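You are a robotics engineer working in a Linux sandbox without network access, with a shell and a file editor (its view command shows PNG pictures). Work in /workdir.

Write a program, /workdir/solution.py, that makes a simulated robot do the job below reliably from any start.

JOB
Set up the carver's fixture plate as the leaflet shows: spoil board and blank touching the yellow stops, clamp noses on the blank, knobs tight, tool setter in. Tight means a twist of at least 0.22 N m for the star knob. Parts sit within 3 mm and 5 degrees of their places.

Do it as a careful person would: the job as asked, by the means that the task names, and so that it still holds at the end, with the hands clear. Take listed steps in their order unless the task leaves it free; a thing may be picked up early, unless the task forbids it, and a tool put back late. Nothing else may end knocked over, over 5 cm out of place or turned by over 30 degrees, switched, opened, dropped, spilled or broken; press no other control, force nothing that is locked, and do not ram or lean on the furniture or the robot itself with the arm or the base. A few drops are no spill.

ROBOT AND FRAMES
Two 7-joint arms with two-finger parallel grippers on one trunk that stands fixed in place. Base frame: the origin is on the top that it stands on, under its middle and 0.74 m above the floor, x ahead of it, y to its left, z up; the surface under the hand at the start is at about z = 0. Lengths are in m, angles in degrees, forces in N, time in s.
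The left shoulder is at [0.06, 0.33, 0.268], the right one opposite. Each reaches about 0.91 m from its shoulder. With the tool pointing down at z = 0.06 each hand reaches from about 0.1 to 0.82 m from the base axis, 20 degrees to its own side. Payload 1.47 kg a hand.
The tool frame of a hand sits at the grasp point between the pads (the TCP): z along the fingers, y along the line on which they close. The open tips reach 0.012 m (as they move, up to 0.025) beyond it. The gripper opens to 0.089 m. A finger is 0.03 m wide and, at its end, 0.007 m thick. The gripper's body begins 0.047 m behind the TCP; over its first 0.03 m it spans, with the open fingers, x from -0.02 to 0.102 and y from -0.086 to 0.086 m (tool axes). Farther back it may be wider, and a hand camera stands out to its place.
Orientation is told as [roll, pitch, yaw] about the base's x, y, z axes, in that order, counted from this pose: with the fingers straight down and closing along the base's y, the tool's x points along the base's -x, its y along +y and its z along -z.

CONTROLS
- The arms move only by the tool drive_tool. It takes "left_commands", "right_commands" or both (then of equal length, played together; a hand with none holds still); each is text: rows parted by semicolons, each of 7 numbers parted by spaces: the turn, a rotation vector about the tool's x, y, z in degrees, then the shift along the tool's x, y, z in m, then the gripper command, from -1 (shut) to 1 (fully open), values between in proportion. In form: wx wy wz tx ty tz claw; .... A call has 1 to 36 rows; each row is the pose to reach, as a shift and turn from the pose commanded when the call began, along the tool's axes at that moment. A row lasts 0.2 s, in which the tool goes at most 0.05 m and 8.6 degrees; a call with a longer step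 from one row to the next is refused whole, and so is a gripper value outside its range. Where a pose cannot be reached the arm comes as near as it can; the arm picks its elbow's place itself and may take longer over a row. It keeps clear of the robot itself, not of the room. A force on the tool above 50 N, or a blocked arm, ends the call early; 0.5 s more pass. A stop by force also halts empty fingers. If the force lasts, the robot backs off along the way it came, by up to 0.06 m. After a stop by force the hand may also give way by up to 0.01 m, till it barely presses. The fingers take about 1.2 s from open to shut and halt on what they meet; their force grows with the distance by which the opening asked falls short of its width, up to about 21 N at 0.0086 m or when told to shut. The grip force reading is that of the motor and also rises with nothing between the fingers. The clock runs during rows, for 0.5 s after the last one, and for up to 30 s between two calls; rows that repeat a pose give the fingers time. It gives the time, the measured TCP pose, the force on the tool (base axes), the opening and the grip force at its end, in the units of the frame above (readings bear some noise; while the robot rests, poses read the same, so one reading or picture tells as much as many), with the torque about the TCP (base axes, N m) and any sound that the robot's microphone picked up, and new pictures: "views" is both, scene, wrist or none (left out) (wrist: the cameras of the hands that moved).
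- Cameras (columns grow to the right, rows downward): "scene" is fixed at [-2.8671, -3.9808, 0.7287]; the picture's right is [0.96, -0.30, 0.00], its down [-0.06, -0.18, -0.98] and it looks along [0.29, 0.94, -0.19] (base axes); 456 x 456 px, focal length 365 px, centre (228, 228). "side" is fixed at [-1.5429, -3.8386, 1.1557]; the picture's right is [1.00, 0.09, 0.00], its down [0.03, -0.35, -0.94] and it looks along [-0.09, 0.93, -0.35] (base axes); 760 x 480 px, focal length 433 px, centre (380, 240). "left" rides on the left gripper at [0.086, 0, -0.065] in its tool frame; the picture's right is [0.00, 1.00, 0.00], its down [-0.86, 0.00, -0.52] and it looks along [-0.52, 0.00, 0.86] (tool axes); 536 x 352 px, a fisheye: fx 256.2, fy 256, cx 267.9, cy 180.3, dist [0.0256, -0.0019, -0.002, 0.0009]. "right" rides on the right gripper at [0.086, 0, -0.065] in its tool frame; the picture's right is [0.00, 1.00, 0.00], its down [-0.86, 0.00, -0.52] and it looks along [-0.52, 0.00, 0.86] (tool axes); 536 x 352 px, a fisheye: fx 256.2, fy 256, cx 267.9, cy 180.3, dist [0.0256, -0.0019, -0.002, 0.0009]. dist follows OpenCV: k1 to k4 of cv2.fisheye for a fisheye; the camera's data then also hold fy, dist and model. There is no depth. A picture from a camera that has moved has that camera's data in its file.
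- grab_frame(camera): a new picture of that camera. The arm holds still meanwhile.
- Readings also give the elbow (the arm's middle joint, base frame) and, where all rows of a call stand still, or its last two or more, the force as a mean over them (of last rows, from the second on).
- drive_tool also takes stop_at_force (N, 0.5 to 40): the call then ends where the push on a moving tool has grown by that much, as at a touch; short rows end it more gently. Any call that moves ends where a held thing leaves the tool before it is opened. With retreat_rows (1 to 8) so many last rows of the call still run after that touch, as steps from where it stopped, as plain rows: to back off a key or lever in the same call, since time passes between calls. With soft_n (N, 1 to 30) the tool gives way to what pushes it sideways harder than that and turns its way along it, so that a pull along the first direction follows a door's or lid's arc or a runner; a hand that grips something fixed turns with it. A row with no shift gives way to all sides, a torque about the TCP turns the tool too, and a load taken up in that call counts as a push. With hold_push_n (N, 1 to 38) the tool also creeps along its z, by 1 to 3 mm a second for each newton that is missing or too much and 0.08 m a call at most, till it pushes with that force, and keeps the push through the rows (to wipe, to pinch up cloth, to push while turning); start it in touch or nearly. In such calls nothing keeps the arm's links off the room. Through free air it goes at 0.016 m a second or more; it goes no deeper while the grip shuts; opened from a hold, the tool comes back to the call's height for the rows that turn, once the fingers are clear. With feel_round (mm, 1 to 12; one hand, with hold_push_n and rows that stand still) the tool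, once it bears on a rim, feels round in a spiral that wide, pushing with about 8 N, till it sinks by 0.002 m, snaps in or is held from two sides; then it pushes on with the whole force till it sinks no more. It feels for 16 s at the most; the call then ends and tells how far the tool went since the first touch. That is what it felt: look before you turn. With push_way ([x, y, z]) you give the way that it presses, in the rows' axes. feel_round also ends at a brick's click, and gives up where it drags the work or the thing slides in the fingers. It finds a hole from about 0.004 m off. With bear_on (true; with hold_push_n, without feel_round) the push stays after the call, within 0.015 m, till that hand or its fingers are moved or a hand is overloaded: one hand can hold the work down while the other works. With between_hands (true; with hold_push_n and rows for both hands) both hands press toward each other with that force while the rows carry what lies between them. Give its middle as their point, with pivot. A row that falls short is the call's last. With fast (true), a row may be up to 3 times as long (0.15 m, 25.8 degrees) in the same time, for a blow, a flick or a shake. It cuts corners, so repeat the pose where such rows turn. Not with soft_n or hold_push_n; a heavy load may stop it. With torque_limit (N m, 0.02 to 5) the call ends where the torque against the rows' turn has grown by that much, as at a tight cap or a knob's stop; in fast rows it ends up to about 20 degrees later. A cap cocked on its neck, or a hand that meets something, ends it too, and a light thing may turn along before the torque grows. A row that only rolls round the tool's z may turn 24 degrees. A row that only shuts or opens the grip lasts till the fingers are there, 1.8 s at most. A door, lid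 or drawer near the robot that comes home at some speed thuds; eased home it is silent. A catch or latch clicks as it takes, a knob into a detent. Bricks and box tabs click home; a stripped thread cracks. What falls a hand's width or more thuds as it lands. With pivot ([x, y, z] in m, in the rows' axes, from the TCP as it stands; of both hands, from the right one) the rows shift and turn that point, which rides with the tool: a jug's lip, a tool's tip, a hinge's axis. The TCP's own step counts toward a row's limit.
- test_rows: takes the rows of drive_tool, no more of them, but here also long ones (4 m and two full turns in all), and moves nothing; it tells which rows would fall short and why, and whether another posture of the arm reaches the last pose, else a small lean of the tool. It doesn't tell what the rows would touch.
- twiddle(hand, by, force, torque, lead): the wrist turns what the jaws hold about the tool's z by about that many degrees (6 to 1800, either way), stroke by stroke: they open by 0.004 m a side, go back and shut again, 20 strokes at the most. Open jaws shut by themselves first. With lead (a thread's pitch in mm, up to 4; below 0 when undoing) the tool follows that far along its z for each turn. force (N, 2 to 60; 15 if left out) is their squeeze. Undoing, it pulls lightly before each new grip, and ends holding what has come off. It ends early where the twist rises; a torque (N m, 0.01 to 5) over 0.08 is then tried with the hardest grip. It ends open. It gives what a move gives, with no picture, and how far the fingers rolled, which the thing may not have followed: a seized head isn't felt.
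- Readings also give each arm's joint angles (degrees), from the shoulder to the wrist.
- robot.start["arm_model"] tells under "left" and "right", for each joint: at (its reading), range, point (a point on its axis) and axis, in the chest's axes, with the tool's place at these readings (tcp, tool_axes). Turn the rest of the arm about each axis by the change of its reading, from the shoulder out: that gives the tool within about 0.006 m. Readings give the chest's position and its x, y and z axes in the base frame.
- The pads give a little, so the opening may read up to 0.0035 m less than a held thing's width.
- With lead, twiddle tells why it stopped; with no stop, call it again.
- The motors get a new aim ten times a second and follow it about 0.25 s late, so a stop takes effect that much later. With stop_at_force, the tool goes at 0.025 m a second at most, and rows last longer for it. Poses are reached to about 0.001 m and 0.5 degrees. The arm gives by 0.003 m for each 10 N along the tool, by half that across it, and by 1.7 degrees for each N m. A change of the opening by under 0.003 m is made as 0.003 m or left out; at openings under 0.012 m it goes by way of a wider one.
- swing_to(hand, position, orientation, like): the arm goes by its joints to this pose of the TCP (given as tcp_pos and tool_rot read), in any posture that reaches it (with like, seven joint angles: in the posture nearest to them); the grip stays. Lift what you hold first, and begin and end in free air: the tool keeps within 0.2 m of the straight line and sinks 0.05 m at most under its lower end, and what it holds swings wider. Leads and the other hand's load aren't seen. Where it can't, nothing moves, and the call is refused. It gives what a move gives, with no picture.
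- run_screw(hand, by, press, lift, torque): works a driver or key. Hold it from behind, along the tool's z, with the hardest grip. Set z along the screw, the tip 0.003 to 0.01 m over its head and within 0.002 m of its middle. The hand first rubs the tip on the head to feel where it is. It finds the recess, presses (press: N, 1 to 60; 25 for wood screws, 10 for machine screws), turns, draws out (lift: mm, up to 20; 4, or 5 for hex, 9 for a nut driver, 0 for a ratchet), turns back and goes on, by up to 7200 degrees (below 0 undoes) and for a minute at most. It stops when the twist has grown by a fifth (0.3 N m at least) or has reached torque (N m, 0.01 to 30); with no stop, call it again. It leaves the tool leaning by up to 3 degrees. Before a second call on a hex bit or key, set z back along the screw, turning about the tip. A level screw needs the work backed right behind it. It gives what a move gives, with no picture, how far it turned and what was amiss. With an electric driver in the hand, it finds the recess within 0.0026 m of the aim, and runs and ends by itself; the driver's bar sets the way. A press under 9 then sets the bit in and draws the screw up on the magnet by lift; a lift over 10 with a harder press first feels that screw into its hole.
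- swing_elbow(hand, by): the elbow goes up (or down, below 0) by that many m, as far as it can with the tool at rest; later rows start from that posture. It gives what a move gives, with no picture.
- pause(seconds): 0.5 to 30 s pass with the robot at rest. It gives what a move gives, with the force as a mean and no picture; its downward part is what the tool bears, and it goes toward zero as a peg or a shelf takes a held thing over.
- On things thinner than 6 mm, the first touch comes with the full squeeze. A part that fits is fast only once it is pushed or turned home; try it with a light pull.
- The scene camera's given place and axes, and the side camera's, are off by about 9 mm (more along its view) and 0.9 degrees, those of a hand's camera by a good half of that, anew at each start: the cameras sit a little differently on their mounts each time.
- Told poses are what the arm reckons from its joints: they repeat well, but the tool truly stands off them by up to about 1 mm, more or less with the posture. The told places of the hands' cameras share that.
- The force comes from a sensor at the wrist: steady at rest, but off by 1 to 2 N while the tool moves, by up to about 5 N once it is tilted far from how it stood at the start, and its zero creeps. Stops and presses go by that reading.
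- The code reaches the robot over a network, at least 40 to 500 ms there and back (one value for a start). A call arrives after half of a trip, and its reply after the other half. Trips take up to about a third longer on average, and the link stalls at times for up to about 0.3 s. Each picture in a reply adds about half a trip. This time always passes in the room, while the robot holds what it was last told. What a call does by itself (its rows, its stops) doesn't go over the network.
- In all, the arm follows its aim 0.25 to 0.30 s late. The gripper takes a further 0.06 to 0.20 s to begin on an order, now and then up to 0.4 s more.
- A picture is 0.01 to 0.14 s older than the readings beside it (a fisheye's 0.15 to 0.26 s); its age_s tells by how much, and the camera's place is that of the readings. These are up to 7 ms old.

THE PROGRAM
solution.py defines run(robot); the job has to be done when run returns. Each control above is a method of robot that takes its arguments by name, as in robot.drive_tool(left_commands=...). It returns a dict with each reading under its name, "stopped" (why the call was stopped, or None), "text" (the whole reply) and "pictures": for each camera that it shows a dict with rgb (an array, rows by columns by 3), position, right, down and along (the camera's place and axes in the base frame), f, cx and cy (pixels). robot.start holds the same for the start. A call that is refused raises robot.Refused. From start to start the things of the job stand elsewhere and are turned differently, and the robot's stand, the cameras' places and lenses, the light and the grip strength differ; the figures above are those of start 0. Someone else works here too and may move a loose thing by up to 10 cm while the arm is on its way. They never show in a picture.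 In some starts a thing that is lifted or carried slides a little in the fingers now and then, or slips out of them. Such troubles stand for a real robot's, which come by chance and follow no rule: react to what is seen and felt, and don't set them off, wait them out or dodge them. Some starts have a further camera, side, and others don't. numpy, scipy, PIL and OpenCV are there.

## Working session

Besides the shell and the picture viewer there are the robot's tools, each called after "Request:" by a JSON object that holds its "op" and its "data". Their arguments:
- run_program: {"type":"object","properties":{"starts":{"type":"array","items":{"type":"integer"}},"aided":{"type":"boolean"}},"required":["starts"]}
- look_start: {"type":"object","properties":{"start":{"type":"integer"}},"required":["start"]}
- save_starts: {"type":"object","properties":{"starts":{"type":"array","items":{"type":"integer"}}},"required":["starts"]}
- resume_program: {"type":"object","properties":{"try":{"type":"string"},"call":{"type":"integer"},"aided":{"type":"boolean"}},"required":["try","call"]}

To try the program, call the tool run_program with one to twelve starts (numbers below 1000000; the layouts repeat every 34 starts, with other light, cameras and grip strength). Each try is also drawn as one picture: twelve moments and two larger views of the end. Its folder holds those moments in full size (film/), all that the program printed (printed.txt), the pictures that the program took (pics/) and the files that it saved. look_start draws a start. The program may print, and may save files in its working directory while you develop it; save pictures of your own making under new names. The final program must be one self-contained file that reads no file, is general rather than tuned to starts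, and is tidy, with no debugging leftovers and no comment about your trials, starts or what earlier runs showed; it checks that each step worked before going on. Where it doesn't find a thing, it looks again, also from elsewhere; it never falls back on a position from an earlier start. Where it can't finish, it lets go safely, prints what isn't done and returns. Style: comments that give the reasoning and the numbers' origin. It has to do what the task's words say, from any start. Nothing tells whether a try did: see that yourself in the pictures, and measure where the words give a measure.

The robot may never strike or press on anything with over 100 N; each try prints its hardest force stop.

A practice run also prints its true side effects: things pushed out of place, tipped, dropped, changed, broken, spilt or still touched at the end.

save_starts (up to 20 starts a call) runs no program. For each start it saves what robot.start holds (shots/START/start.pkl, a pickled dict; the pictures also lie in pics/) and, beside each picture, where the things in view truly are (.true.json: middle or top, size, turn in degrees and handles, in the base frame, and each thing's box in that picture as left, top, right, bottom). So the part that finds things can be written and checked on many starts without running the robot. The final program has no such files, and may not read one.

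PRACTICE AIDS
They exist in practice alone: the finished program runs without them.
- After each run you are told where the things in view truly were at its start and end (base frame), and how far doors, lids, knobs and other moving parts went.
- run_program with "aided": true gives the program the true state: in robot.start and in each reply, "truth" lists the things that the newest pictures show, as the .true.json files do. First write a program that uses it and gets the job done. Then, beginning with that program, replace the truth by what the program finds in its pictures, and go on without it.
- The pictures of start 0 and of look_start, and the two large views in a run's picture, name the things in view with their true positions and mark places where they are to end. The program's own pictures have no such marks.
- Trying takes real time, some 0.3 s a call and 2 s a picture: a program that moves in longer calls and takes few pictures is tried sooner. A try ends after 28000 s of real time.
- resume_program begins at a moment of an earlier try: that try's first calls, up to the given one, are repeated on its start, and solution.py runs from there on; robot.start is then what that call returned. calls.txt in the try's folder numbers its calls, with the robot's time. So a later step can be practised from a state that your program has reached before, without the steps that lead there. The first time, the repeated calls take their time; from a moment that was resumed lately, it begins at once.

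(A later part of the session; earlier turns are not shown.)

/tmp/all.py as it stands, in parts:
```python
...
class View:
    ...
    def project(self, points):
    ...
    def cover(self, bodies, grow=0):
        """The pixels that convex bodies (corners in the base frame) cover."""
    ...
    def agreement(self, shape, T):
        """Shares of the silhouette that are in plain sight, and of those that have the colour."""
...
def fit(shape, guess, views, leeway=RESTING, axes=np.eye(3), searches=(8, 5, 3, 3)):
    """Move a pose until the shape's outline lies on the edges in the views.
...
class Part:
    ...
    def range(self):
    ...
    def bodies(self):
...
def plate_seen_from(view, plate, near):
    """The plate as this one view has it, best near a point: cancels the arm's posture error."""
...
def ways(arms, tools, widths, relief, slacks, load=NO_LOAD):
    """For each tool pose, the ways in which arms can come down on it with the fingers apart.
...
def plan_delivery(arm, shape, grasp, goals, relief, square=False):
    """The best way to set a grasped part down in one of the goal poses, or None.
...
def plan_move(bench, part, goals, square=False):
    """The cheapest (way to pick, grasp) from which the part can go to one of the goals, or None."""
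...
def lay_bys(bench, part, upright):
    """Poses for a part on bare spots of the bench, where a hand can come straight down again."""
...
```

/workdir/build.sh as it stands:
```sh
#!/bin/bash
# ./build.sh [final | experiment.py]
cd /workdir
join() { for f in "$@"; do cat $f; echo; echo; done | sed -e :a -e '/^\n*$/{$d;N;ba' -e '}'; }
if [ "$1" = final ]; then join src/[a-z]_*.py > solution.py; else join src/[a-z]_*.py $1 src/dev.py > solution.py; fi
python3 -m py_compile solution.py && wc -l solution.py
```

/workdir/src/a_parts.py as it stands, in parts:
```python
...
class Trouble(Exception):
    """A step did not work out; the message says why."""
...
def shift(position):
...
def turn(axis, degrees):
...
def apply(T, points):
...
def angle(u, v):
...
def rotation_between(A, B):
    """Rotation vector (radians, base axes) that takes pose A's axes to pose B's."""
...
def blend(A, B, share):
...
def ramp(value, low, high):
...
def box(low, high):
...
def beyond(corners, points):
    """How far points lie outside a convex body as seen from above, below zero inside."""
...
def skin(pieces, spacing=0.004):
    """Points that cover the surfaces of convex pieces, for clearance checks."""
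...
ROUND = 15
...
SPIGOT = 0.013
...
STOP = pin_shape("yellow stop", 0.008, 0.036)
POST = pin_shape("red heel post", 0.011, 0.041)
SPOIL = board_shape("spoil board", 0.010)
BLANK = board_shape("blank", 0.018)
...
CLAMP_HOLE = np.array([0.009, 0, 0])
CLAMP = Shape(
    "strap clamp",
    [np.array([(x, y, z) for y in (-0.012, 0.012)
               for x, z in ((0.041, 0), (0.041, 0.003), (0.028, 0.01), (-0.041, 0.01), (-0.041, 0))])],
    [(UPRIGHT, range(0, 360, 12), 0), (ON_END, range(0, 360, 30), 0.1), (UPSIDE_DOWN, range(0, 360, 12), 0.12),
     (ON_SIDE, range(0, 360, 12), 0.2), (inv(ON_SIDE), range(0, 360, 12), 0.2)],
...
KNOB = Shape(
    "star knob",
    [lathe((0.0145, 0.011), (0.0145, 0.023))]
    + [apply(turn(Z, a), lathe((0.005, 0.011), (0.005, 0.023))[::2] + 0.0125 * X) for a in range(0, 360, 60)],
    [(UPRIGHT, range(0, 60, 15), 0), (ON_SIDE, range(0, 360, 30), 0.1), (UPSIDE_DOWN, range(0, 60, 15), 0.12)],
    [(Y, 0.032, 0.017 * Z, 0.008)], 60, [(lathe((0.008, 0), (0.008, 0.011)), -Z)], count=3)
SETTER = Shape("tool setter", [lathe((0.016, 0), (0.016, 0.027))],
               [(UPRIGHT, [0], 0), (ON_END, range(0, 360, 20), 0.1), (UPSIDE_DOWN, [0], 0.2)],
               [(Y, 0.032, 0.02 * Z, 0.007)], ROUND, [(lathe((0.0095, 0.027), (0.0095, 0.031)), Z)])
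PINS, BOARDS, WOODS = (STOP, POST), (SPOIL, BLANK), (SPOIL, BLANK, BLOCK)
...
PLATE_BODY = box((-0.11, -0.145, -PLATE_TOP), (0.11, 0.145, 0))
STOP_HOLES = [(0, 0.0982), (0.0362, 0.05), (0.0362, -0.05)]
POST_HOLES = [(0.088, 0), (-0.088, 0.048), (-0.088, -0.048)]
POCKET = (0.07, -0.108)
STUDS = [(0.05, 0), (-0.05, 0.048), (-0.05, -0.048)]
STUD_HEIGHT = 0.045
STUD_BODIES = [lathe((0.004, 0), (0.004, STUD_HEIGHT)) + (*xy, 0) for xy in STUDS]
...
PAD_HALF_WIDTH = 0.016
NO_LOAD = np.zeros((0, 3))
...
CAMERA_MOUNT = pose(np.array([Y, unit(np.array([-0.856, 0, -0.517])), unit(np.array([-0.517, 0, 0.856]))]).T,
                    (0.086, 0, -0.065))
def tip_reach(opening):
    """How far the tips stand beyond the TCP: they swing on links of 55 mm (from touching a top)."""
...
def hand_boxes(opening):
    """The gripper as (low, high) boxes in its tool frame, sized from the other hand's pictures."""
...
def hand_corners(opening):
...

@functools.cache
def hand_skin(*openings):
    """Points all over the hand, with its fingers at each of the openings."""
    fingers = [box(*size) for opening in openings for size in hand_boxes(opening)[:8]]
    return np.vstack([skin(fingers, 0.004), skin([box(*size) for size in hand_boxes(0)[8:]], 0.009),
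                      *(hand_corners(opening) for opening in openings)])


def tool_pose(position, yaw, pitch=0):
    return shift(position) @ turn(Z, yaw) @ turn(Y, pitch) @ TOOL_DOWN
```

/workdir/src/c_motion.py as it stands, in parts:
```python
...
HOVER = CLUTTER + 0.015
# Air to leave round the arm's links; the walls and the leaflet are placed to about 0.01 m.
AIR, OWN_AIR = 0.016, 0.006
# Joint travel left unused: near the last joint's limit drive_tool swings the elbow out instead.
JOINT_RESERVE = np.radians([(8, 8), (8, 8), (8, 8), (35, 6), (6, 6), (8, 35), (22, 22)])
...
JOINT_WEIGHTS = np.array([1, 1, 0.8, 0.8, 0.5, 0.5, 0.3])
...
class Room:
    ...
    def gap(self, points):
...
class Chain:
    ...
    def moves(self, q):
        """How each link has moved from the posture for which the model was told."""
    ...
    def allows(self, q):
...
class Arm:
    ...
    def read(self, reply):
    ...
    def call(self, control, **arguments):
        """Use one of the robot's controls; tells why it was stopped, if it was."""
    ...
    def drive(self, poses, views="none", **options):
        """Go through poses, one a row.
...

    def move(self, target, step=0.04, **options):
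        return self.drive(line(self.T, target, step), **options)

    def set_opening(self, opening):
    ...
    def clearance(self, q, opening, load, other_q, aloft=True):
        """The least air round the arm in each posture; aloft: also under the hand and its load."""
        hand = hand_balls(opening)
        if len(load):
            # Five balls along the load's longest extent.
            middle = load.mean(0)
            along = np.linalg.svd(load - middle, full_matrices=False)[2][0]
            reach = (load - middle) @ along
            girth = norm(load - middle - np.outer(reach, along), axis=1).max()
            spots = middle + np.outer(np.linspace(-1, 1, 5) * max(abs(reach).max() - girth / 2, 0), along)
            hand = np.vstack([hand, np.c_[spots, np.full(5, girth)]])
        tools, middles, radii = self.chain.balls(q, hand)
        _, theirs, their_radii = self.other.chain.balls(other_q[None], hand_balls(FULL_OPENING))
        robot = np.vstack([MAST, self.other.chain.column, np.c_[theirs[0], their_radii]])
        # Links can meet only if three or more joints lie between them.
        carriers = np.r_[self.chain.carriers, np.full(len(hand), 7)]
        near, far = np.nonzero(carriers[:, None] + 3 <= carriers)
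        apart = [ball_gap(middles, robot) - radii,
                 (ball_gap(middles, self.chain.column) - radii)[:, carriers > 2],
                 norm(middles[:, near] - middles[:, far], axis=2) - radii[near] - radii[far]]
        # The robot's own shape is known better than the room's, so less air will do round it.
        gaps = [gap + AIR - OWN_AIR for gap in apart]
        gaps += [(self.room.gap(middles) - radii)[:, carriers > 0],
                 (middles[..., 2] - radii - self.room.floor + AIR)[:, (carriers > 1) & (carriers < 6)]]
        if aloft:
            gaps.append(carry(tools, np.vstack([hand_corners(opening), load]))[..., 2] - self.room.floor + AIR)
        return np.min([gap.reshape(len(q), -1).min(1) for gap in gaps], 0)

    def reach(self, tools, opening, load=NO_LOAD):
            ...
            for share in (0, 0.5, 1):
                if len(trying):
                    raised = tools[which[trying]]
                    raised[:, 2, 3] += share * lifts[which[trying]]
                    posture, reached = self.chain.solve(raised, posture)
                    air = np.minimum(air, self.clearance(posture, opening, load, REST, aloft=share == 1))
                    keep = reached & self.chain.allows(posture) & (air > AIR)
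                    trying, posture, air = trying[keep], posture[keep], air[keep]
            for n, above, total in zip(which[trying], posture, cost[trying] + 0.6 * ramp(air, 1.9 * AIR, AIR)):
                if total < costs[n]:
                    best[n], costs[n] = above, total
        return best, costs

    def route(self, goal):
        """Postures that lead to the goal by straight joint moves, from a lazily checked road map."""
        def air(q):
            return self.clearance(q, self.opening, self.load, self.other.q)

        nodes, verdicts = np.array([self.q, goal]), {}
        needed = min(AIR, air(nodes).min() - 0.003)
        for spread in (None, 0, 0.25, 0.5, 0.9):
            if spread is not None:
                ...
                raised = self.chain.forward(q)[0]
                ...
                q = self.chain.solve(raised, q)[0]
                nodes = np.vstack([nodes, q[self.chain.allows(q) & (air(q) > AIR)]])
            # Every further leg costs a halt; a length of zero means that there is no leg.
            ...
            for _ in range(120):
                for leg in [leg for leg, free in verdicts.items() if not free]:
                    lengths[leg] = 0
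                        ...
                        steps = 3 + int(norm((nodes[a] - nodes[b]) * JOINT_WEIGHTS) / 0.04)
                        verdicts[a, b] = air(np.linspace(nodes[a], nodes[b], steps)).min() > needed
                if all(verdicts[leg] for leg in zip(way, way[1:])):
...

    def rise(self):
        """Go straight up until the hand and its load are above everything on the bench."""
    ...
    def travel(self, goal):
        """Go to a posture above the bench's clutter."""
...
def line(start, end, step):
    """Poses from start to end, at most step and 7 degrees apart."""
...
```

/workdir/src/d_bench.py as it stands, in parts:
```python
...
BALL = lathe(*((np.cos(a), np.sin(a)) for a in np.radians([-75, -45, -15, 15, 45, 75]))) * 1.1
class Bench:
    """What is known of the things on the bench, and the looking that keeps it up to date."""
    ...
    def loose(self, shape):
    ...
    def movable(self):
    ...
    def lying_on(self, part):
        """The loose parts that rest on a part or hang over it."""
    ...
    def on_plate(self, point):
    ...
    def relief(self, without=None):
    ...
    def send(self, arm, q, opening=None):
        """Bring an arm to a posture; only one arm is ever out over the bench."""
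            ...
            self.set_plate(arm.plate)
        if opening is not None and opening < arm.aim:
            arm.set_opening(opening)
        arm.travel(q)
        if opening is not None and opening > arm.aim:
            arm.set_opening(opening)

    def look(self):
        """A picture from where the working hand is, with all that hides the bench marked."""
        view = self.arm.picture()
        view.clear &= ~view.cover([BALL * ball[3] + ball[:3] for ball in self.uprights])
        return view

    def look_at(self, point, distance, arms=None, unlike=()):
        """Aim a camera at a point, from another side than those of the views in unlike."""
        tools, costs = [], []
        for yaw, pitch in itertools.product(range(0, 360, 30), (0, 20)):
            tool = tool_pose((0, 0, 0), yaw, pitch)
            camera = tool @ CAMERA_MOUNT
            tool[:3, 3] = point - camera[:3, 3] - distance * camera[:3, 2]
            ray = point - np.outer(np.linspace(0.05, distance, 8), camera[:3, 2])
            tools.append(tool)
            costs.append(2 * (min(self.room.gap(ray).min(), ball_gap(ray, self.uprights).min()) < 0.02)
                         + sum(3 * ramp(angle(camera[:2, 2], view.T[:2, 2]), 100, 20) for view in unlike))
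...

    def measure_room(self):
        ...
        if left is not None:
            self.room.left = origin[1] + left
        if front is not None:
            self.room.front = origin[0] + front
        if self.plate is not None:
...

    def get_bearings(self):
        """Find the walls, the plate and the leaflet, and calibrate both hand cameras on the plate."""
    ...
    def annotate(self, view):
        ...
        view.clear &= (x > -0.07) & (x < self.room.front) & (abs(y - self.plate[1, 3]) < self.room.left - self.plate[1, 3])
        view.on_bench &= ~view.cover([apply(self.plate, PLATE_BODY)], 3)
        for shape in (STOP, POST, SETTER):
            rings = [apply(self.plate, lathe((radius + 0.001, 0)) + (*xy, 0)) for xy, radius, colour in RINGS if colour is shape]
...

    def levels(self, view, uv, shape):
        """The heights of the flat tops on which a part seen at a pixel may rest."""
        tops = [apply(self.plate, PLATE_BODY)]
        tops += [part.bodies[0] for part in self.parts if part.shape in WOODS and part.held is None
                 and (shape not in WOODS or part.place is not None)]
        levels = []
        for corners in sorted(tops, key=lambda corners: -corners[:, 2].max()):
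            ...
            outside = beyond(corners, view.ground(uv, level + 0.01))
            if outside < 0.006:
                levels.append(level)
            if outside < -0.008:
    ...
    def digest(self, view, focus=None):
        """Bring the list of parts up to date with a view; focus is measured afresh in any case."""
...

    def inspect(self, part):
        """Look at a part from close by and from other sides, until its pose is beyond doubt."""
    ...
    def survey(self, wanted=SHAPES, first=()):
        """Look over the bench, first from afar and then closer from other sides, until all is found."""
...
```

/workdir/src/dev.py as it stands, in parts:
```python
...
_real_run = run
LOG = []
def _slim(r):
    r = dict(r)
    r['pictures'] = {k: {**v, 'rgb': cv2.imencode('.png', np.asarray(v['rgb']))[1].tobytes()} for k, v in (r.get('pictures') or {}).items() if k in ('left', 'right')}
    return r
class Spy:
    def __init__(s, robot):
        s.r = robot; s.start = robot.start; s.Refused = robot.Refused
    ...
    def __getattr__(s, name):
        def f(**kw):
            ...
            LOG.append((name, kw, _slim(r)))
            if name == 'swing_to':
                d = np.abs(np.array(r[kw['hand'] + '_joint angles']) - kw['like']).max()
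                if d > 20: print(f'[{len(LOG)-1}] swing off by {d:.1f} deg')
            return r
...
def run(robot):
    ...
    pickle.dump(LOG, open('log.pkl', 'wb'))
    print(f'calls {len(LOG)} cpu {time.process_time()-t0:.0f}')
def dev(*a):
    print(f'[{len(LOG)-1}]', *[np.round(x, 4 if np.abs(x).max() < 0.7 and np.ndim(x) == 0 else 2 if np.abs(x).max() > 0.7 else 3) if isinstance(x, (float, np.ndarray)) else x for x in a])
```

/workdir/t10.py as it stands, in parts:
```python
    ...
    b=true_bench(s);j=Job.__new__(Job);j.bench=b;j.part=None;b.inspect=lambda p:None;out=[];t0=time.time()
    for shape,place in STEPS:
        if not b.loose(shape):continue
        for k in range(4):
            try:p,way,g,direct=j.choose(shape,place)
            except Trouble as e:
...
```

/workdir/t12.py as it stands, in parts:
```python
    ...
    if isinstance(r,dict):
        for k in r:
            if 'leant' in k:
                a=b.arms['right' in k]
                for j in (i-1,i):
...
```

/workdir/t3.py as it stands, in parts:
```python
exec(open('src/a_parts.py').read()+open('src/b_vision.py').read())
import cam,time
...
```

View /workdir/v/a.png

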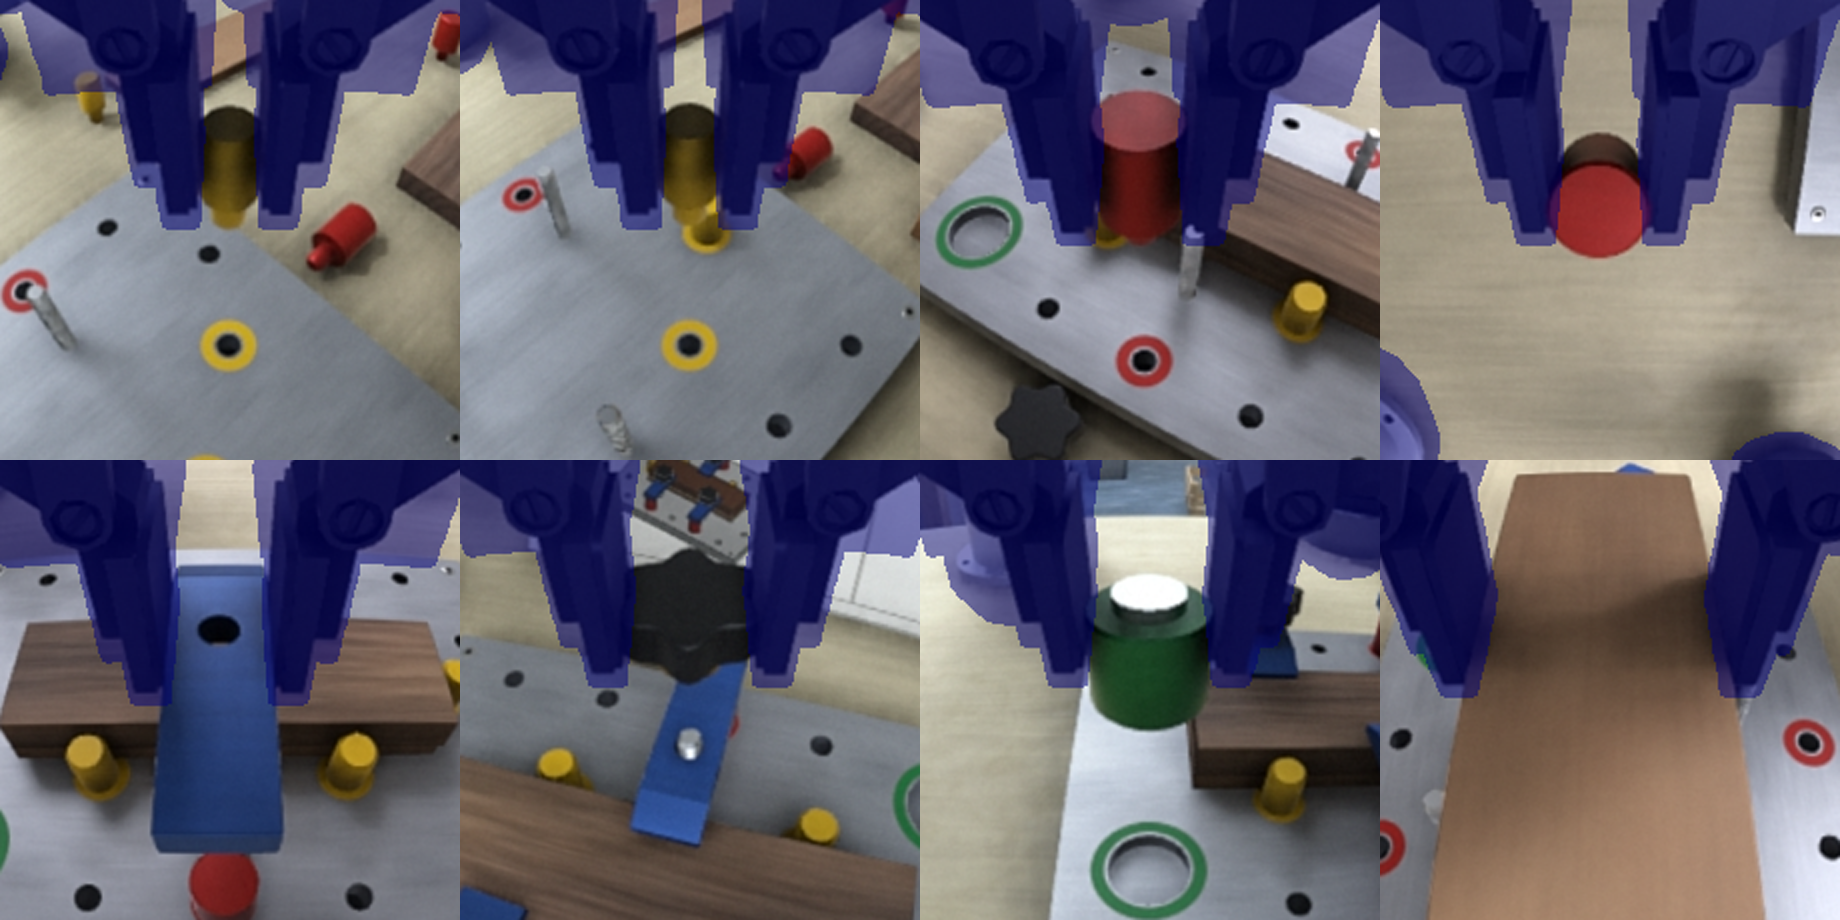

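```bash
cd /workdir && python3 - <<'EOF'
p='src/c_motion.py';s=open(p).read()
s=s.replace('''# Air to leave round the arm's links; the walls and the leaflet are placed to about 0.01 m.
AIR, OWN_AIR = 0.016, 0.006
''','''# Air to leave round the arm's links, which settle up to 0.01 m off the planned posture, and round
# the hand and the robot's own parts, whose places are known better. On its way it takes more.
AIR, CLOSE_AIR, WAY_AIR = 0.016, 0.006, 0.028
''')
a=s.index("        # The robot's own shape is known better");b=s.index('        return np.min([gap.reshape')
s=s[:a]+'''        shell = carry(tools, np.vstack([hand_shell(round(opening, 2)), load]))
        gaps = [gap + AIR - CLOSE_AIR for gap in (*apart, self.room.gap(shell))]
        gaps += [(self.room.gap(middles) - radii)[:, (carriers > 0) & (carriers < 7)],
                 (middles[..., 2] - radii - self.room.floor + WAY_AIR)[:, (carriers > 1) & (carriers < 6)]]
        if aloft:
            gaps.append(shell[..., 2] - self.room.floor + WAY_AIR)
'''+s[b:]
s=s.replace("0.6 * ramp(air, 1.9 * AIR, AIR)","0.6 * ramp(air, WAY_AIR, AIR)")
s=s.replace('''        nodes, verdicts = np.array([self.q, goal]), {}
        needed = min(AIR, air(nodes).min() - 0.003)
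''','''        def free(q):
            """Near the ends, which may be tight, less air has to do."""
            needed = (at_ends - 0.003 + 0.025 * cdist(q * JOINT_WEIGHTS, nodes[:2] * JOINT_WEIGHTS)).min(1)
            return air(q) > np.minimum(needed, WAY_AIR)

        nodes, verdicts = np.array([self.q, goal]), {}
        at_ends = air(nodes)
''')
s=s.replace("q[self.chain.allows(q) & (air(q) > AIR)]","q[self.chain.allows(q) & free(q)]")
s=s.replace("air(np.linspace(nodes[a], nodes[b], steps)).min() > needed","free(np.linspace(nodes[a], nodes[b], steps)).all()")
s=s.replace("if not free]:","if not fine]:").replace("for leg, free in verdicts","for leg, fine in verdicts")
s=s.replace('''    def move(self, target, step=0.04, **options):
        return self.drive(line(self.T, target, step), **options)
''','''    def move(self, target, step=0.04, start=None, **options):
        """Go straight to a pose; start: where the line begins, if the tool stands a little off it."""
        return self.drive(line(self.T if start is None else start, target, step), **options)
''')
open(p,'w').write(s)

p='src/a_parts.py';s=open(p).read()
s=s.replace('''def tool_pose(''','''@functools.cache
def hand_shell(opening):
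    """A coarser skin, for keeping the hand off the walls and the leaflet."""
    return np.vstack([skin([box(*size) for size in hand_boxes(opening)[:-1]], 0.025), hand_corners(opening)[:-8]])


def tool_pose(''')
open(p,'w').write(s)

p='src/d_bench.py';s=open(p).read()
s=s.replace("self.room.left = origin[1] + left","self.room.left = origin[1] + left - 0.005").replace("self.room.front = origin[0] + front","self.room.front = origin[0] + front - 0.005")
s=s.replace('''        tops += [part.bodies[0] for part in self.parts if part.shape in WOODS and part.held is None
                 and (shape not in WOODS or part.place is not None)]
''','''        tops += [np.vstack(part.bodies) for part in self.parts if part.place is not None
                 or (part.shape in WOODS and shape not in WOODS and part.held is None)]
''')
s=s.replace("if outside < 0.006:\n                levels.append(level)","if outside < min(shape.radius / 2, 0.02):\n                levels.append(level)")
s=s.replace('''        for yaw, pitch in itertools.product(range(0, 360, 30), (0, 20)):
            tool = tool_pose((0, 0, 0), yaw, pitch)
            camera = tool @ CAMERA_MOUNT
            tool[:3, 3] = point - camera[:3, 3] - distance * camera[:3, 2]
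            ray = point - np.outer(np.linspace(0.05, distance, 8), camera[:3, 2])
            tools.append(tool)
            costs.append(2 *''','''        for yaw, pitch, further in itertools.product(range(0, 360, 30), (0, 20), (0, 0.05)):
            tool = tool_pose((0, 0, 0), yaw, pitch)
            camera = tool @ CAMERA_MOUNT
            tool[:3, 3] = point - camera[:3, 3] - (distance + further) * camera[:3, 2]
            ray = point - np.outer(np.linspace(0.05, distance, 8), camera[:3, 2])
            tools.append(tool)
            costs.append(15 * further + 2 *''')
s=s.replace('''    def inspect(self, part):''','''    def astray(self, part, view):
        """Whether a view shows a fitted part off its place; None if it shows too little of it.

        A body cannot hide the part if a plane has it on one side, and part and camera on the other.
        """
        clear, own = view.clear, np.vstack([*part.bodies, view.eye])
        others = [body for other in self.parts if other is not part for body in other.bodies]
        others += [apply(self.plate, stud) for stud in STUD_BODIES]
        own = own[own[:, 2] > self.plate[2, 3] - 0.001]
        hiding = [body for body in others if not ((body.min(0) > own.max(0) - 0.001) | (body.max(0) < own.min(0) + 0.001)).any()]
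        view.clear = clear & ~view.cover(hiding, 2)
        seen, coloured = view.agreement(part.shape, part.T)
        verdict = None
        if seen > 0.25 and norm(part.middle - view.eye) < 0.3:
            T, misfit = fit(part.shape, part.T, [view], searches=(10, 6, 3, 3))
            off, turned = norm((T - part.T)[:2, 3]), np.degrees(norm(rotation_between(T, part.T)))
            dev("   check", part.shape.name, f"seen {seen:.2f} col {coloured:.2f} misfit {misfit:.2f} off {off * 1000:.1f} turned {turned:.1f}")
            verdict = coloured < 0.55 or off > 0.0022 or (part.shape.spin > 90 and turned > 3.5)
        view.clear = clear
        return verdict

    def inspect(self, part):''')
open(p,'w').write(s)
EOF
cat > src/f_job.py <<'EOF'
# ------------------------------------------------------------------------------- handling a part

# A push that counts as a touch: the force reading is off by up to 2 N while the tool moves.
TOUCH = 4.5
# A push that counts as running into something on a way that should be free.
BUMP = 8
# Near a touch each row goes 1 mm: a stop acts 0.25 s late and the arm gives 0.3 mm for each N.
CREEP = 0.001
# How far a part may be off the planned grip, along and about the tool's axes: just gripped, it
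# still stands at the height at which it was seen; once lifted it can slide any way along the pads.
GRIPPED = np.array([0.003, 0.0003, 0.0002, 0.005, 0.01, 0.005])
SLIDING = np.array([0.004, 0.0003, 0.004, 0.005, 0.1, 0.005])


class Handler:
    """Picks parts up, carries them and sets them down, with whichever arm the plan names."""

    def __init__(self, bench):
        self.bench = bench
        self.part = self.grasp = self.last_look = None

    @property
    def arm(self):
        return self.bench.arm

    @property
    def holding(self):
        return self.part is not None and self.part.held is not None

    def descend(self, tool, above):
        """Come down to a little above a tool pose, ready to stop at anything in the way."""
        arm, target = self.arm, shift(above * Z) @ tool
        over = shift(max(arm.T[2, 3] - target[2, 3], 0) * Z) @ target
        if arm.drive(line(arm.T, over, 0.01) + line(over, target, 0.005), stop_at_force=BUMP):
            raise Trouble("the hand met something on its way down")

    def lower(self, tool, above, below):
        """Creep down through a tool pose until something is felt; tells how far above it that was."""
        self.arm.move(shift(-below * Z) @ tool, CREEP, shift(above * Z) @ tool, stop_at_force=TOUCH)
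        return self.arm.T[2, 3] - tool[2, 3]

    def hold(self, held):
        self.part.held, self.part.T = held, self.arm.T @ held
        self.grasp = self.grasp._replace(held=held)
        self.arm.load = apply(held, self.part.shape.corners)

    def in_hand(self, view, held, leeway):
        """The held part's pose in the tool frame as a view has it, and the misfit."""
        clear = view.clear
        alike = [body for part in self.bench.parts if part is not self.part and part.shape is self.part.shape
                 for body in part.bodies]
        view.clear = clear & ~view.cover(alike, 2)
        T, misfit = fit(self.part.shape, view.tool @ held, [view], leeway, view.tool[:3, :3], (12, 8, 5, 3, 3))
        view.clear = clear
        return inv(view.tool) @ T, misfit

    def pick(self, part, way, grasp):
        arm, self.part, self.grasp = self.arm, part, grasp
        self.descend(way.tool, 0.008)
        if arm.move(way.tool, 2 * CREEP, shift(0.008 * Z) @ way.tool, stop_at_force=BUMP) and arm.T[2, 3] > way.tool[2, 3] + 0.002:
            raise Trouble("the fingers met something beside it")
        # The pads centre the part between them; along them it stays where it was.
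        expected = shift((inv(arm.T) @ way.tool)[:3, 3] * (1, 0, 1)) @ grasp.held
        arm.set_opening(0)
        # The pads give by up to 3.5 mm, and a knob is 3 mm wider over two opposite lobes.
        if not -0.0045 < arm.opening - grasp.width < 0.0035:
            raise Trouble("the fingers did not close on it")
        view = self.bench.look()
        held, misfit = self.in_hand(view, expected, GRIPPED)
        coloured = view.agreement(part.shape, arm.T @ held)[1]
        dev("grip", part.shape.name, arm.side, "tilt", round(angle(way.tool[:3, 2], -Z)), "open", arm.opening, "at", part.middle, "fit", (held - expected)[:3, 3] * 1000, misfit, coloured, "q", np.degrees(arm.q).round().astype(int).tolist())
        if coloured < 0.5 or norm((held - expected)[:3, 3]) > 0.004:
            raise Trouble("it does not sit in the fingers as planned")
        self.hold(blend(expected, held, 0.5))
        self.last_look = self.in_hand(view, part.held, SLIDING)[0]
        if arm.move(shift(0.015 * Z) @ arm.T, 0.005) or arm.rise():
            raise Trouble("it did not come up with the hand")

    def has_slid(self, view):
        """Compare a view with the last one of the held part, so that their common errors cancel."""
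        part = self.part
        now, misfit = self.in_hand(view, self.last_look, SLIDING)
        before, after = (view.project(apply(view.tool @ held, part.shape.corners)) for held in (self.last_look, now))
        moved = np.median(norm(after - before, axis=1))
        coloured = view.agreement(part.shape, view.tool @ now)[1]
        dev("in hand", (now - self.last_look)[:3, 3] * 1000, np.degrees(rotation_between(self.last_look, now))[1], "px", moved, misfit, coloured)
        if self.arm.opening < self.grasp.width - 0.006:
            raise Trouble("it has slipped out of the fingers")
        if moved < 1.5:
            return False
        self.hold(now @ inv(self.last_look) @ part.held)
        self.last_look = now
        return True

    def carry(self, goals, square=False):
        """Bring the held part over the handiest goal; returns that goal and the view from there."""
        for _ in range(3):
            way = plan_delivery(self.arm, self.part.shape, self.grasp, goals, self.bench.relief(without=self.part), square)
            if way is None:
                raise Trouble("there is no room to set it down as it is held")
            goal = way.tool @ self.part.held
            self.bench.send(self.arm, way.posture)
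            view = self.bench.look()
            if not self.has_slid(view):
                return goal, view
        raise Trouble("it keeps sliding in the fingers")

    def let_go(self, slack=0.004):
        part = self.part
        part.T = self.arm.T @ part.held
        self.arm.set_opening(self.grasp.width + 2 * slack)
        part.held, self.arm.load, part.views = None, NO_LOAD, []

    def leave(self):
        if self.arm.rise():
            raise Trouble("the hand caught on something as it rose")

    def lay_by(self):
        """Set the held part down on a bare spot: upright if the grip allows, else lying."""
        arm, part = self.arm, self.part
        self.leave()
        goals = lay_bys(self.bench, part, True)
        if plan_delivery(arm, part.shape, self.grasp, goals, self.bench.relief(without=part)) is None:
            goals = lay_bys(self.bench, part, False)
        tool = self.carry(goals)[0] @ inv(part.held)
        self.descend(tool, 0.006)
        height = self.lower(tool, 0.006, 0.006)
        dev("lay by", height * 1000, part.middle)
        self.let_go(0.006)
        self.leave()
        self.bench.digest(self.bench.look(), part)

    def recover(self):
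        """After a mishap: put down what is still held, get clear, and look at what lies below."""
        arm, part = self.arm, self.part
        if self.holding and arm.opening > self.grasp.width - 0.006:
            return self.lay_by()
        if self.holding:
            self.bench.parts.remove(part)
            part.held, arm.load = None, NO_LOAD
        if arm.opening > arm.aim + 0.003:
            arm.set_opening(arm.opening + 0.008)
        self.leave()
        arm.set_opening(max(arm.aim, 0.04))
        self.bench.digest(self.bench.look(), part)


# --------------------------------------------------------------------------------------- the job

POCKET_DEPTH = 0.008
STACK = SPOIL.height + BLANK.height
Step = collections.namedtuple("Step", "shape place")
# The leaflet's steps in their order, each part with its pose in the plate's frame.
STEPS = ([Step(STOP, shift([*xy, -SPIGOT])) for xy in STOP_HOLES]
         + [Step(SPOIL, turn(Z, 90)), Step(BLANK, shift(SPOIL.height * Z) @ turn(Z, 90))]
         + [Step(POST, shift([*xy, -SPIGOT])) for xy in POST_HOLES]
         + [Step(CLAMP, shift([*xy, STACK]) @ turn(Z, 180 * (xy[0] > 0)) @ shift(-CLAMP_HOLE)) for xy in STUDS]
         + [Step(KNOB, shift([*xy, STACK + CLAMP.height])) for xy in STUDS]
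         + [Step(SETTER, shift([*POCKET, -POCKET_DEPTH]))])
# How far above its place a part first meets the rim of its hole or the tip of its stud.
ENTRY = {STOP: SPIGOT, POST: SPIGOT, SETTER: POCKET_DEPTH, CLAMP: STUD_HEIGHT - STACK,
         KNOB: STUD_HEIGHT - STACK - CLAMP.height}
# Offsets to try where a part does not go in: rings no further apart than the fits are loose.
SEARCH = [r * turn(Z, a)[:3, 0] for r, spacing in ((0, 360), (0.0012, 60), (0.0024, 36)) for a in range(0, 360, spacing)]
# The studs' pitch in mm, and a twist with a good margin over the 0.22 N m that counts as tight.
PITCH, TIGHT = 1.25, 0.3


class Job(Handler):
    def __init__(self, robot):
        super().__init__(Bench(robot))
        self.fitted = [None] * len(STEPS)

    def open_steps(self):
        return [n for n, part in enumerate(self.fitted) if part is None or part.place is None]

    def work(self):
        """Do the first open step until none is left; a step opens again if its part is disturbed."""
        self.bench.get_bearings()
        self.bench.survey()
        tries, upset = collections.Counter(), False
        while self.open_steps():
            n = self.open_steps()[0]
            tries[n] += 1
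            if tries[n] > 14:
                raise Trouble(f"the {STEPS[n].shape.name} could not be put in its place")
            try:
                if upset:
                    self.recover()
                    upset = False
                if self.fetch(STEPS[n]):
                    self.seat(n)
                else:
                    self.lay_by()
            except Trouble as trouble:
                print(f"{STEPS[n].shape.name}: {trouble}.")
                upset = True

    def goals(self, step):
        spin = ROUND if step.shape is KNOB else step.shape.spin
        # A board is set down 2.5 mm short of the stops and then pushed up to them.
        place = shift(-0.0025 * (X + Y) * (step.shape in BOARDS)) @ step.place
        return [self.bench.plate @ place @ turn(Z, a) for a in range(0, 360, spin)]

    def choose(self, step):
        """The next move as (part, way, grasp, whether it ends in the step's place).

        A part that cannot go there in one move is first stood on a bare spot; one that cannot
        be picked at all has its neighbours cleared away.
        """
        bench = self.bench
        footprint = apply(bench.plate @ step.place, step.shape.corners)
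        parts = sorted(bench.loose(step.shape), key=lambda part: (not bench.on_plate(part.middle), part is not self.part,
                                                                  part.lean > 30, part.misfit > 0.4))
        if not parts:
            raise Trouble("none is to be seen")
        intruders = [part for part in bench.movable() if beyond(footprint, apply(part.T, part.shape.skin)).min() < 0.004]
        for part in parts:
            if not bench.lying_on(part) and not set(intruders) - {part}:
                plan = plan_move(bench, part, self.goals(step), step.shape is KNOB)
                if plan:
                    return part, *plan, True
        gaps = {part: beyond(np.vstack(part.bodies), apply(parts[0].T, step.shape.skin)).min()
                for part in bench.movable() if part not in parts}
        neighbours = sorted((part for part in gaps if gaps[part] < 0.06), key=gaps.get)
        for part in [*intruders, *bench.lying_on(parts[0]), *parts, *neighbours]:
            for upright in (True, False) if part.lean > 45 else (True,):
                plan = not bench.lying_on(part) and plan_move(bench, part, lay_bys(bench, part, upright))
                if plan:
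                    return part, *plan, False
        bench.inspect(parts[0])
        raise Trouble("no hand can get at it")

    def fetch(self, step):
        """Pick up the part that has to move next; tells whether it can go straight to its place."""
        bench = self.bench
        if not bench.loose(step.shape):
            bench.survey([step.shape], [] if self.part is None else [self.part.middle])
        looked_at = None
        for _ in range(8):
            self.part, way, grasp, direct = self.choose(step)
            # Someone may move things while the arm is on its way, so the last look is from close by.
            ready = looked_at is self.part and way.arm is self.arm and norm((way.tool - self.arm.T)[:2, 3]) < 0.03
            bench.send(way.arm, way.posture, way.opening)
            if ready:
                self.pick(self.part, way, grasp)
                return direct
            bench.digest(bench.look(), self.part)
            if self.part in bench.parts and not self.part.certain:
                bench.inspect(self.part)
            if self.part not in bench.parts:
                raise Trouble("it is no longer where it was")
            looked_at = self.part
        raise Trouble("it does not stay in one place")

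    def seat(self, n):
        bench, part, step = self.bench, self.part, STEPS[n]
        goal, view = self.carry(self.goals(step), part.shape is KNOB)
        plate = plate_seen_from(view, bench.plate, goal[:3, 3])
        dev("plate", (plate - bench.plate)[:3, 3] * 1000)
        tool = plate @ inv(bench.plate) @ goal @ inv(part.held)
        if part.shape in BOARDS:
            self.lay_board(tool)
        elif part.shape is KNOB:
            self.screw_down(tool)
        else:
            self.insert(tool, ENTRY[part.shape])
        self.leave()
        if part.shape in BOARDS:
            for direction in (X, Y, X):
                self.push_boards(direction)
        self.fitted[n], part.place, part.T = part, step.place, bench.plate @ step.place
        self.check(part)

    def insert(self, tool, entry):
        """Feel a pin or the setter into its hole, or a clamp over its stud."""
        self.descend(tool, entry + 0.004)
        for offset in SEARCH:
            aim = shift(offset) @ tool
            height = self.lower(aim, entry + 0.002, 0.003)
            dev("insert", offset * 1000, (self.arm.T - tool)[:3, 3] * 1000, self.arm.force)
            if height < 0.0025:
                return self.let_go()
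            self.arm.move(shift((entry + 0.003) * Z) @ aim)
        raise Trouble("it does not go in")

    def lay_board(self, tool):
        self.descend(tool, 0.005)
        height = self.lower(tool, 0.005, 0.004)
        dev("board", (self.arm.T - tool)[:3, 3] * 1000)
        if height > 0.003:
            raise Trouble("it does not come down flat")
        self.let_go()

    def push_boards(self, direction):
        """Push the boards up to the stops with the edge of the shut fingers.

        The edge spans both boards, so they end flush. Pushed by the blank alone, high above their
        holes, the stops would lean over by 6 degrees; the spoil board meets them at their feet.
        """
        bench = self.bench
        half = abs(apply(turn(Z, 90), SPOIL.corners) @ direction).max()
        tip = -(half + PAD_HALF_WIDTH + 0.008) * direction + (0.003 + tip_reach(0)) * Z
        yaw = np.degrees(np.arctan2(direction[1], direction[0]))
        tools = [bench.plate @ tool_pose(tip, yaw + flip) for flip in (0, 180)]
        options = itertools.chain(*ways(bench.arms, tools, [0, 0], bench.relief(), [0.001]))
        way = min(options, key=lambda way: way.cost + (way.arm is not self.arm), default=None)
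        if way is None:
            raise Trouble("there is no room to push it up to the stops")
        bench.send(way.arm, way.posture, 0)
        self.descend(way.tool, 0)
        push = bench.plate[:3, :3] @ direction
        stopped = self.arm.move(shift(0.013 * push) @ way.tool, 0.6 * CREEP, way.tool, stop_at_force=TOUCH)
        short = 0.008 - (self.arm.T - way.tool)[:3, 3] @ push
        dev("push", direction, bool(stopped), short * 1000, self.arm.force, self.arm.reply[self.arm.side + "_tool_rot"])
        self.arm.move(way.tool)
        self.leave()
        if not stopped or short > 0.002:
            raise Trouble("it does not meet the stops")

    def screw_down(self, tool):
        arm, entry = self.arm, ENTRY[KNOB]
        self.descend(tool, entry + 0.004)
        height = self.lower(tool, entry + 0.004, 0.003 - entry)
        dev("knob on stud", (arm.T - tool)[:3, 3] * 1000, arm.force)
        if abs(height - entry) > 0.0025:
            raise Trouble("it does not meet the stud's tip")
        rolled = 0
        while rolled < 1.5 * 360e3 * entry / PITCH:
            stopped = arm.call("twiddle", hand=arm.side, by=900, lead=PITCH, torque=TIGHT)
            rolled += arm.reply["fingers rolled"]
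            dev("twiddle", (arm.T - tool)[:3, 3] * 1000, rolled, stopped, np.degrees(arm.q).round().astype(int).tolist())
            if stopped:
                break
        self.let_go()
        if "torque asked" not in (stopped or ""):
            raise Trouble("it does not get tight")

    def check(self, newest):
        """Look over the fitted parts; one that two views show astray counts as loose again."""
        bench = self.bench
        if self.arm.aim < 0.04:
            self.arm.set_opening(0.04)
        views = [bench.look()]
        for part in [part for part in self.fitted if part is not None and part.place is not None]:
            verdicts = [bench.astray(part, views[-1])]
            while len(verdicts) < 4 and False not in verdicts and verdicts.count(True) < 2 and (part is newest or True in verdicts):
                views.append(bench.look_at(part.middle, 0.2, unlike=views[-2:]))
                verdicts.append(bench.astray(part, views[-1]))
            if verdicts.count(True) >= 2:
                print(f"The {part.shape.name} is not in its place.")
                part.place = None
                bench.digest(views[-1], part)
        bench.digest(views[-1])

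    def stand_down(self):
        """Put down what is still held, take both hands clear, and tell what is left undone."""
        for action in [self.recover] * 2 * bool(self.open_steps()) + [arm.retire for arm in self.bench.arms]:
            try:
                action()
            except Trouble as trouble:
                print(f"While standing down: {trouble}.")
        undone = [STEPS[n].shape.name for n in self.open_steps()]
        print("Not done: " + ", ".join(undone) + "." if undone else "The fixture is set up.")


def run(robot):
    job = Job(robot)
    try:
        job.work()
    except Trouble as trouble:
        print(f"Giving up: {trouble}.")
    job.stand_down()
EOF
python3 - <<'EOF'
p='/workdir/src/d_bench.py';s=open(p).read()
s=s.replace('''        view.clear &= ~view.cover([BALL * ball[3] + ball[:3] for ball in self.uprights])
''','''        view.clear &= ~view.cover([BALL * ball[3] + ball[:3] for ball in self.uprights])
        if self.room.leaflet is not None and self.arm.plate is not None:
            self.paint(view)
''')
s=s.replace('''        view.on_bench &= ~view.cover([apply(self.plate, PLATE_BODY)], 3)
''','''        self.paint(view)

    def paint(self, view):
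        view.on_bench &= ~view.cover([apply(self.plate, PLATE_BODY)], 3)
''')
s=s.replace('''        if opening is not None and opening < arm.aim:
            arm.set_opening(opening)
        arm.travel(q)
''','''        if opening is not None and opening < arm.aim:
            arm.set_opening(opening)
        arm.travel(q)
''')
open(p,'w').write(s)
p='/workdir/src/dev.py';s=open(p).read()
s=s.replace("            if name == 'swing_to':","            for k in r:\n                if 'leant' in k or 'sound' in k or 'heard' in k: print(f'[{len(LOG)-1}] !!!', k, r[k] if 'leant' not in k else '')\n            if name == 'swing_to':")
s=s.replace("if d > 20:","if d > 25:")
s=s.replace("    print(f'calls {len(LOG)} cpu {time.process_time()-t0:.0f}')","    print(f'calls {len(LOG)} cpu {time.process_time()-t0:.0f}')\n    open('dev.txt', 'w').write(''.join(OUT))\n    _print(''.join(l for l in OUT if not l.startswith('[') or '!!!' in l or 'REFUSED' in l)[-1500:])")
s=s.replace("LOG = []\n","LOG = []\nOUT = []\nimport builtins\n_print = builtins.print\ndef print(*a): OUT.append(' '.join(map(str, a)) + '\\n')\n")
open(p,'w').write(s)
p='/workdir/t10.py';s=open(p).read()
s=s.replace("for shape,place in STEPS:","for step in STEPS:\n        shape,place=step").replace("j.choose(shape,place)","j.choose(step)")
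open(p,'w').write(s)
EOF
./build.sh; export OMP_NUM_THREADS=1 OPENBLAS_NUM_THREADS=1; (python3 t10.py 0 9 10 21 > /tmp/a.txt & python3 t10.py 23 24 26 27  > /tmp/b.txt; wait; sort -n /tmp/a.txt /tmp/b.txt)
```

```text
1970 solution.py
0 stoL stoL15 stoL> stoL> stoL> stoL> boaL blaL posL posL posR30> posR claR claR claR knoR knoR knoR30> knoR setR 8s
9 stoL stoR stoL boaR blaL posL posL30(2.0) posR claR(2.6) claR claR knoR knoR knoR setR 3s
10 stoL stoL claL> posL> !!yellow stop[ 0.09 -0.02]l0 boaR blaR posR posR posL claR claL claR45 knoR knoR knoR setR30 14s
21 stoL stoL stoL30> stoL boaR blaR posL posL posL claL claL claR knoR knoR knoL setR 3s
23 stoR stoR stoR posR19> boaL15 blaL posL posL posL claL claL30 claR knoR knoL knoR setR 4s
24 stoL stoR stoR !!spoil board[0.18 0.35]l0 blaL posL posL posL30> posL claR claR claR knoR knoR knoL setL 3s
26 stoR stoL15 stoL posL19> boaL blaL posL posL posL60>(2.4) posL claR claR claR knoL knoR knoR setR 4s
27 stoL stoR blaL> !!yellow stop[0.34 0.16]l90 posR> !!spoil board[0.07 0.2 ]l0 blaL posL posR posL claL claR claL knoR knoL knoR setR 5s
```

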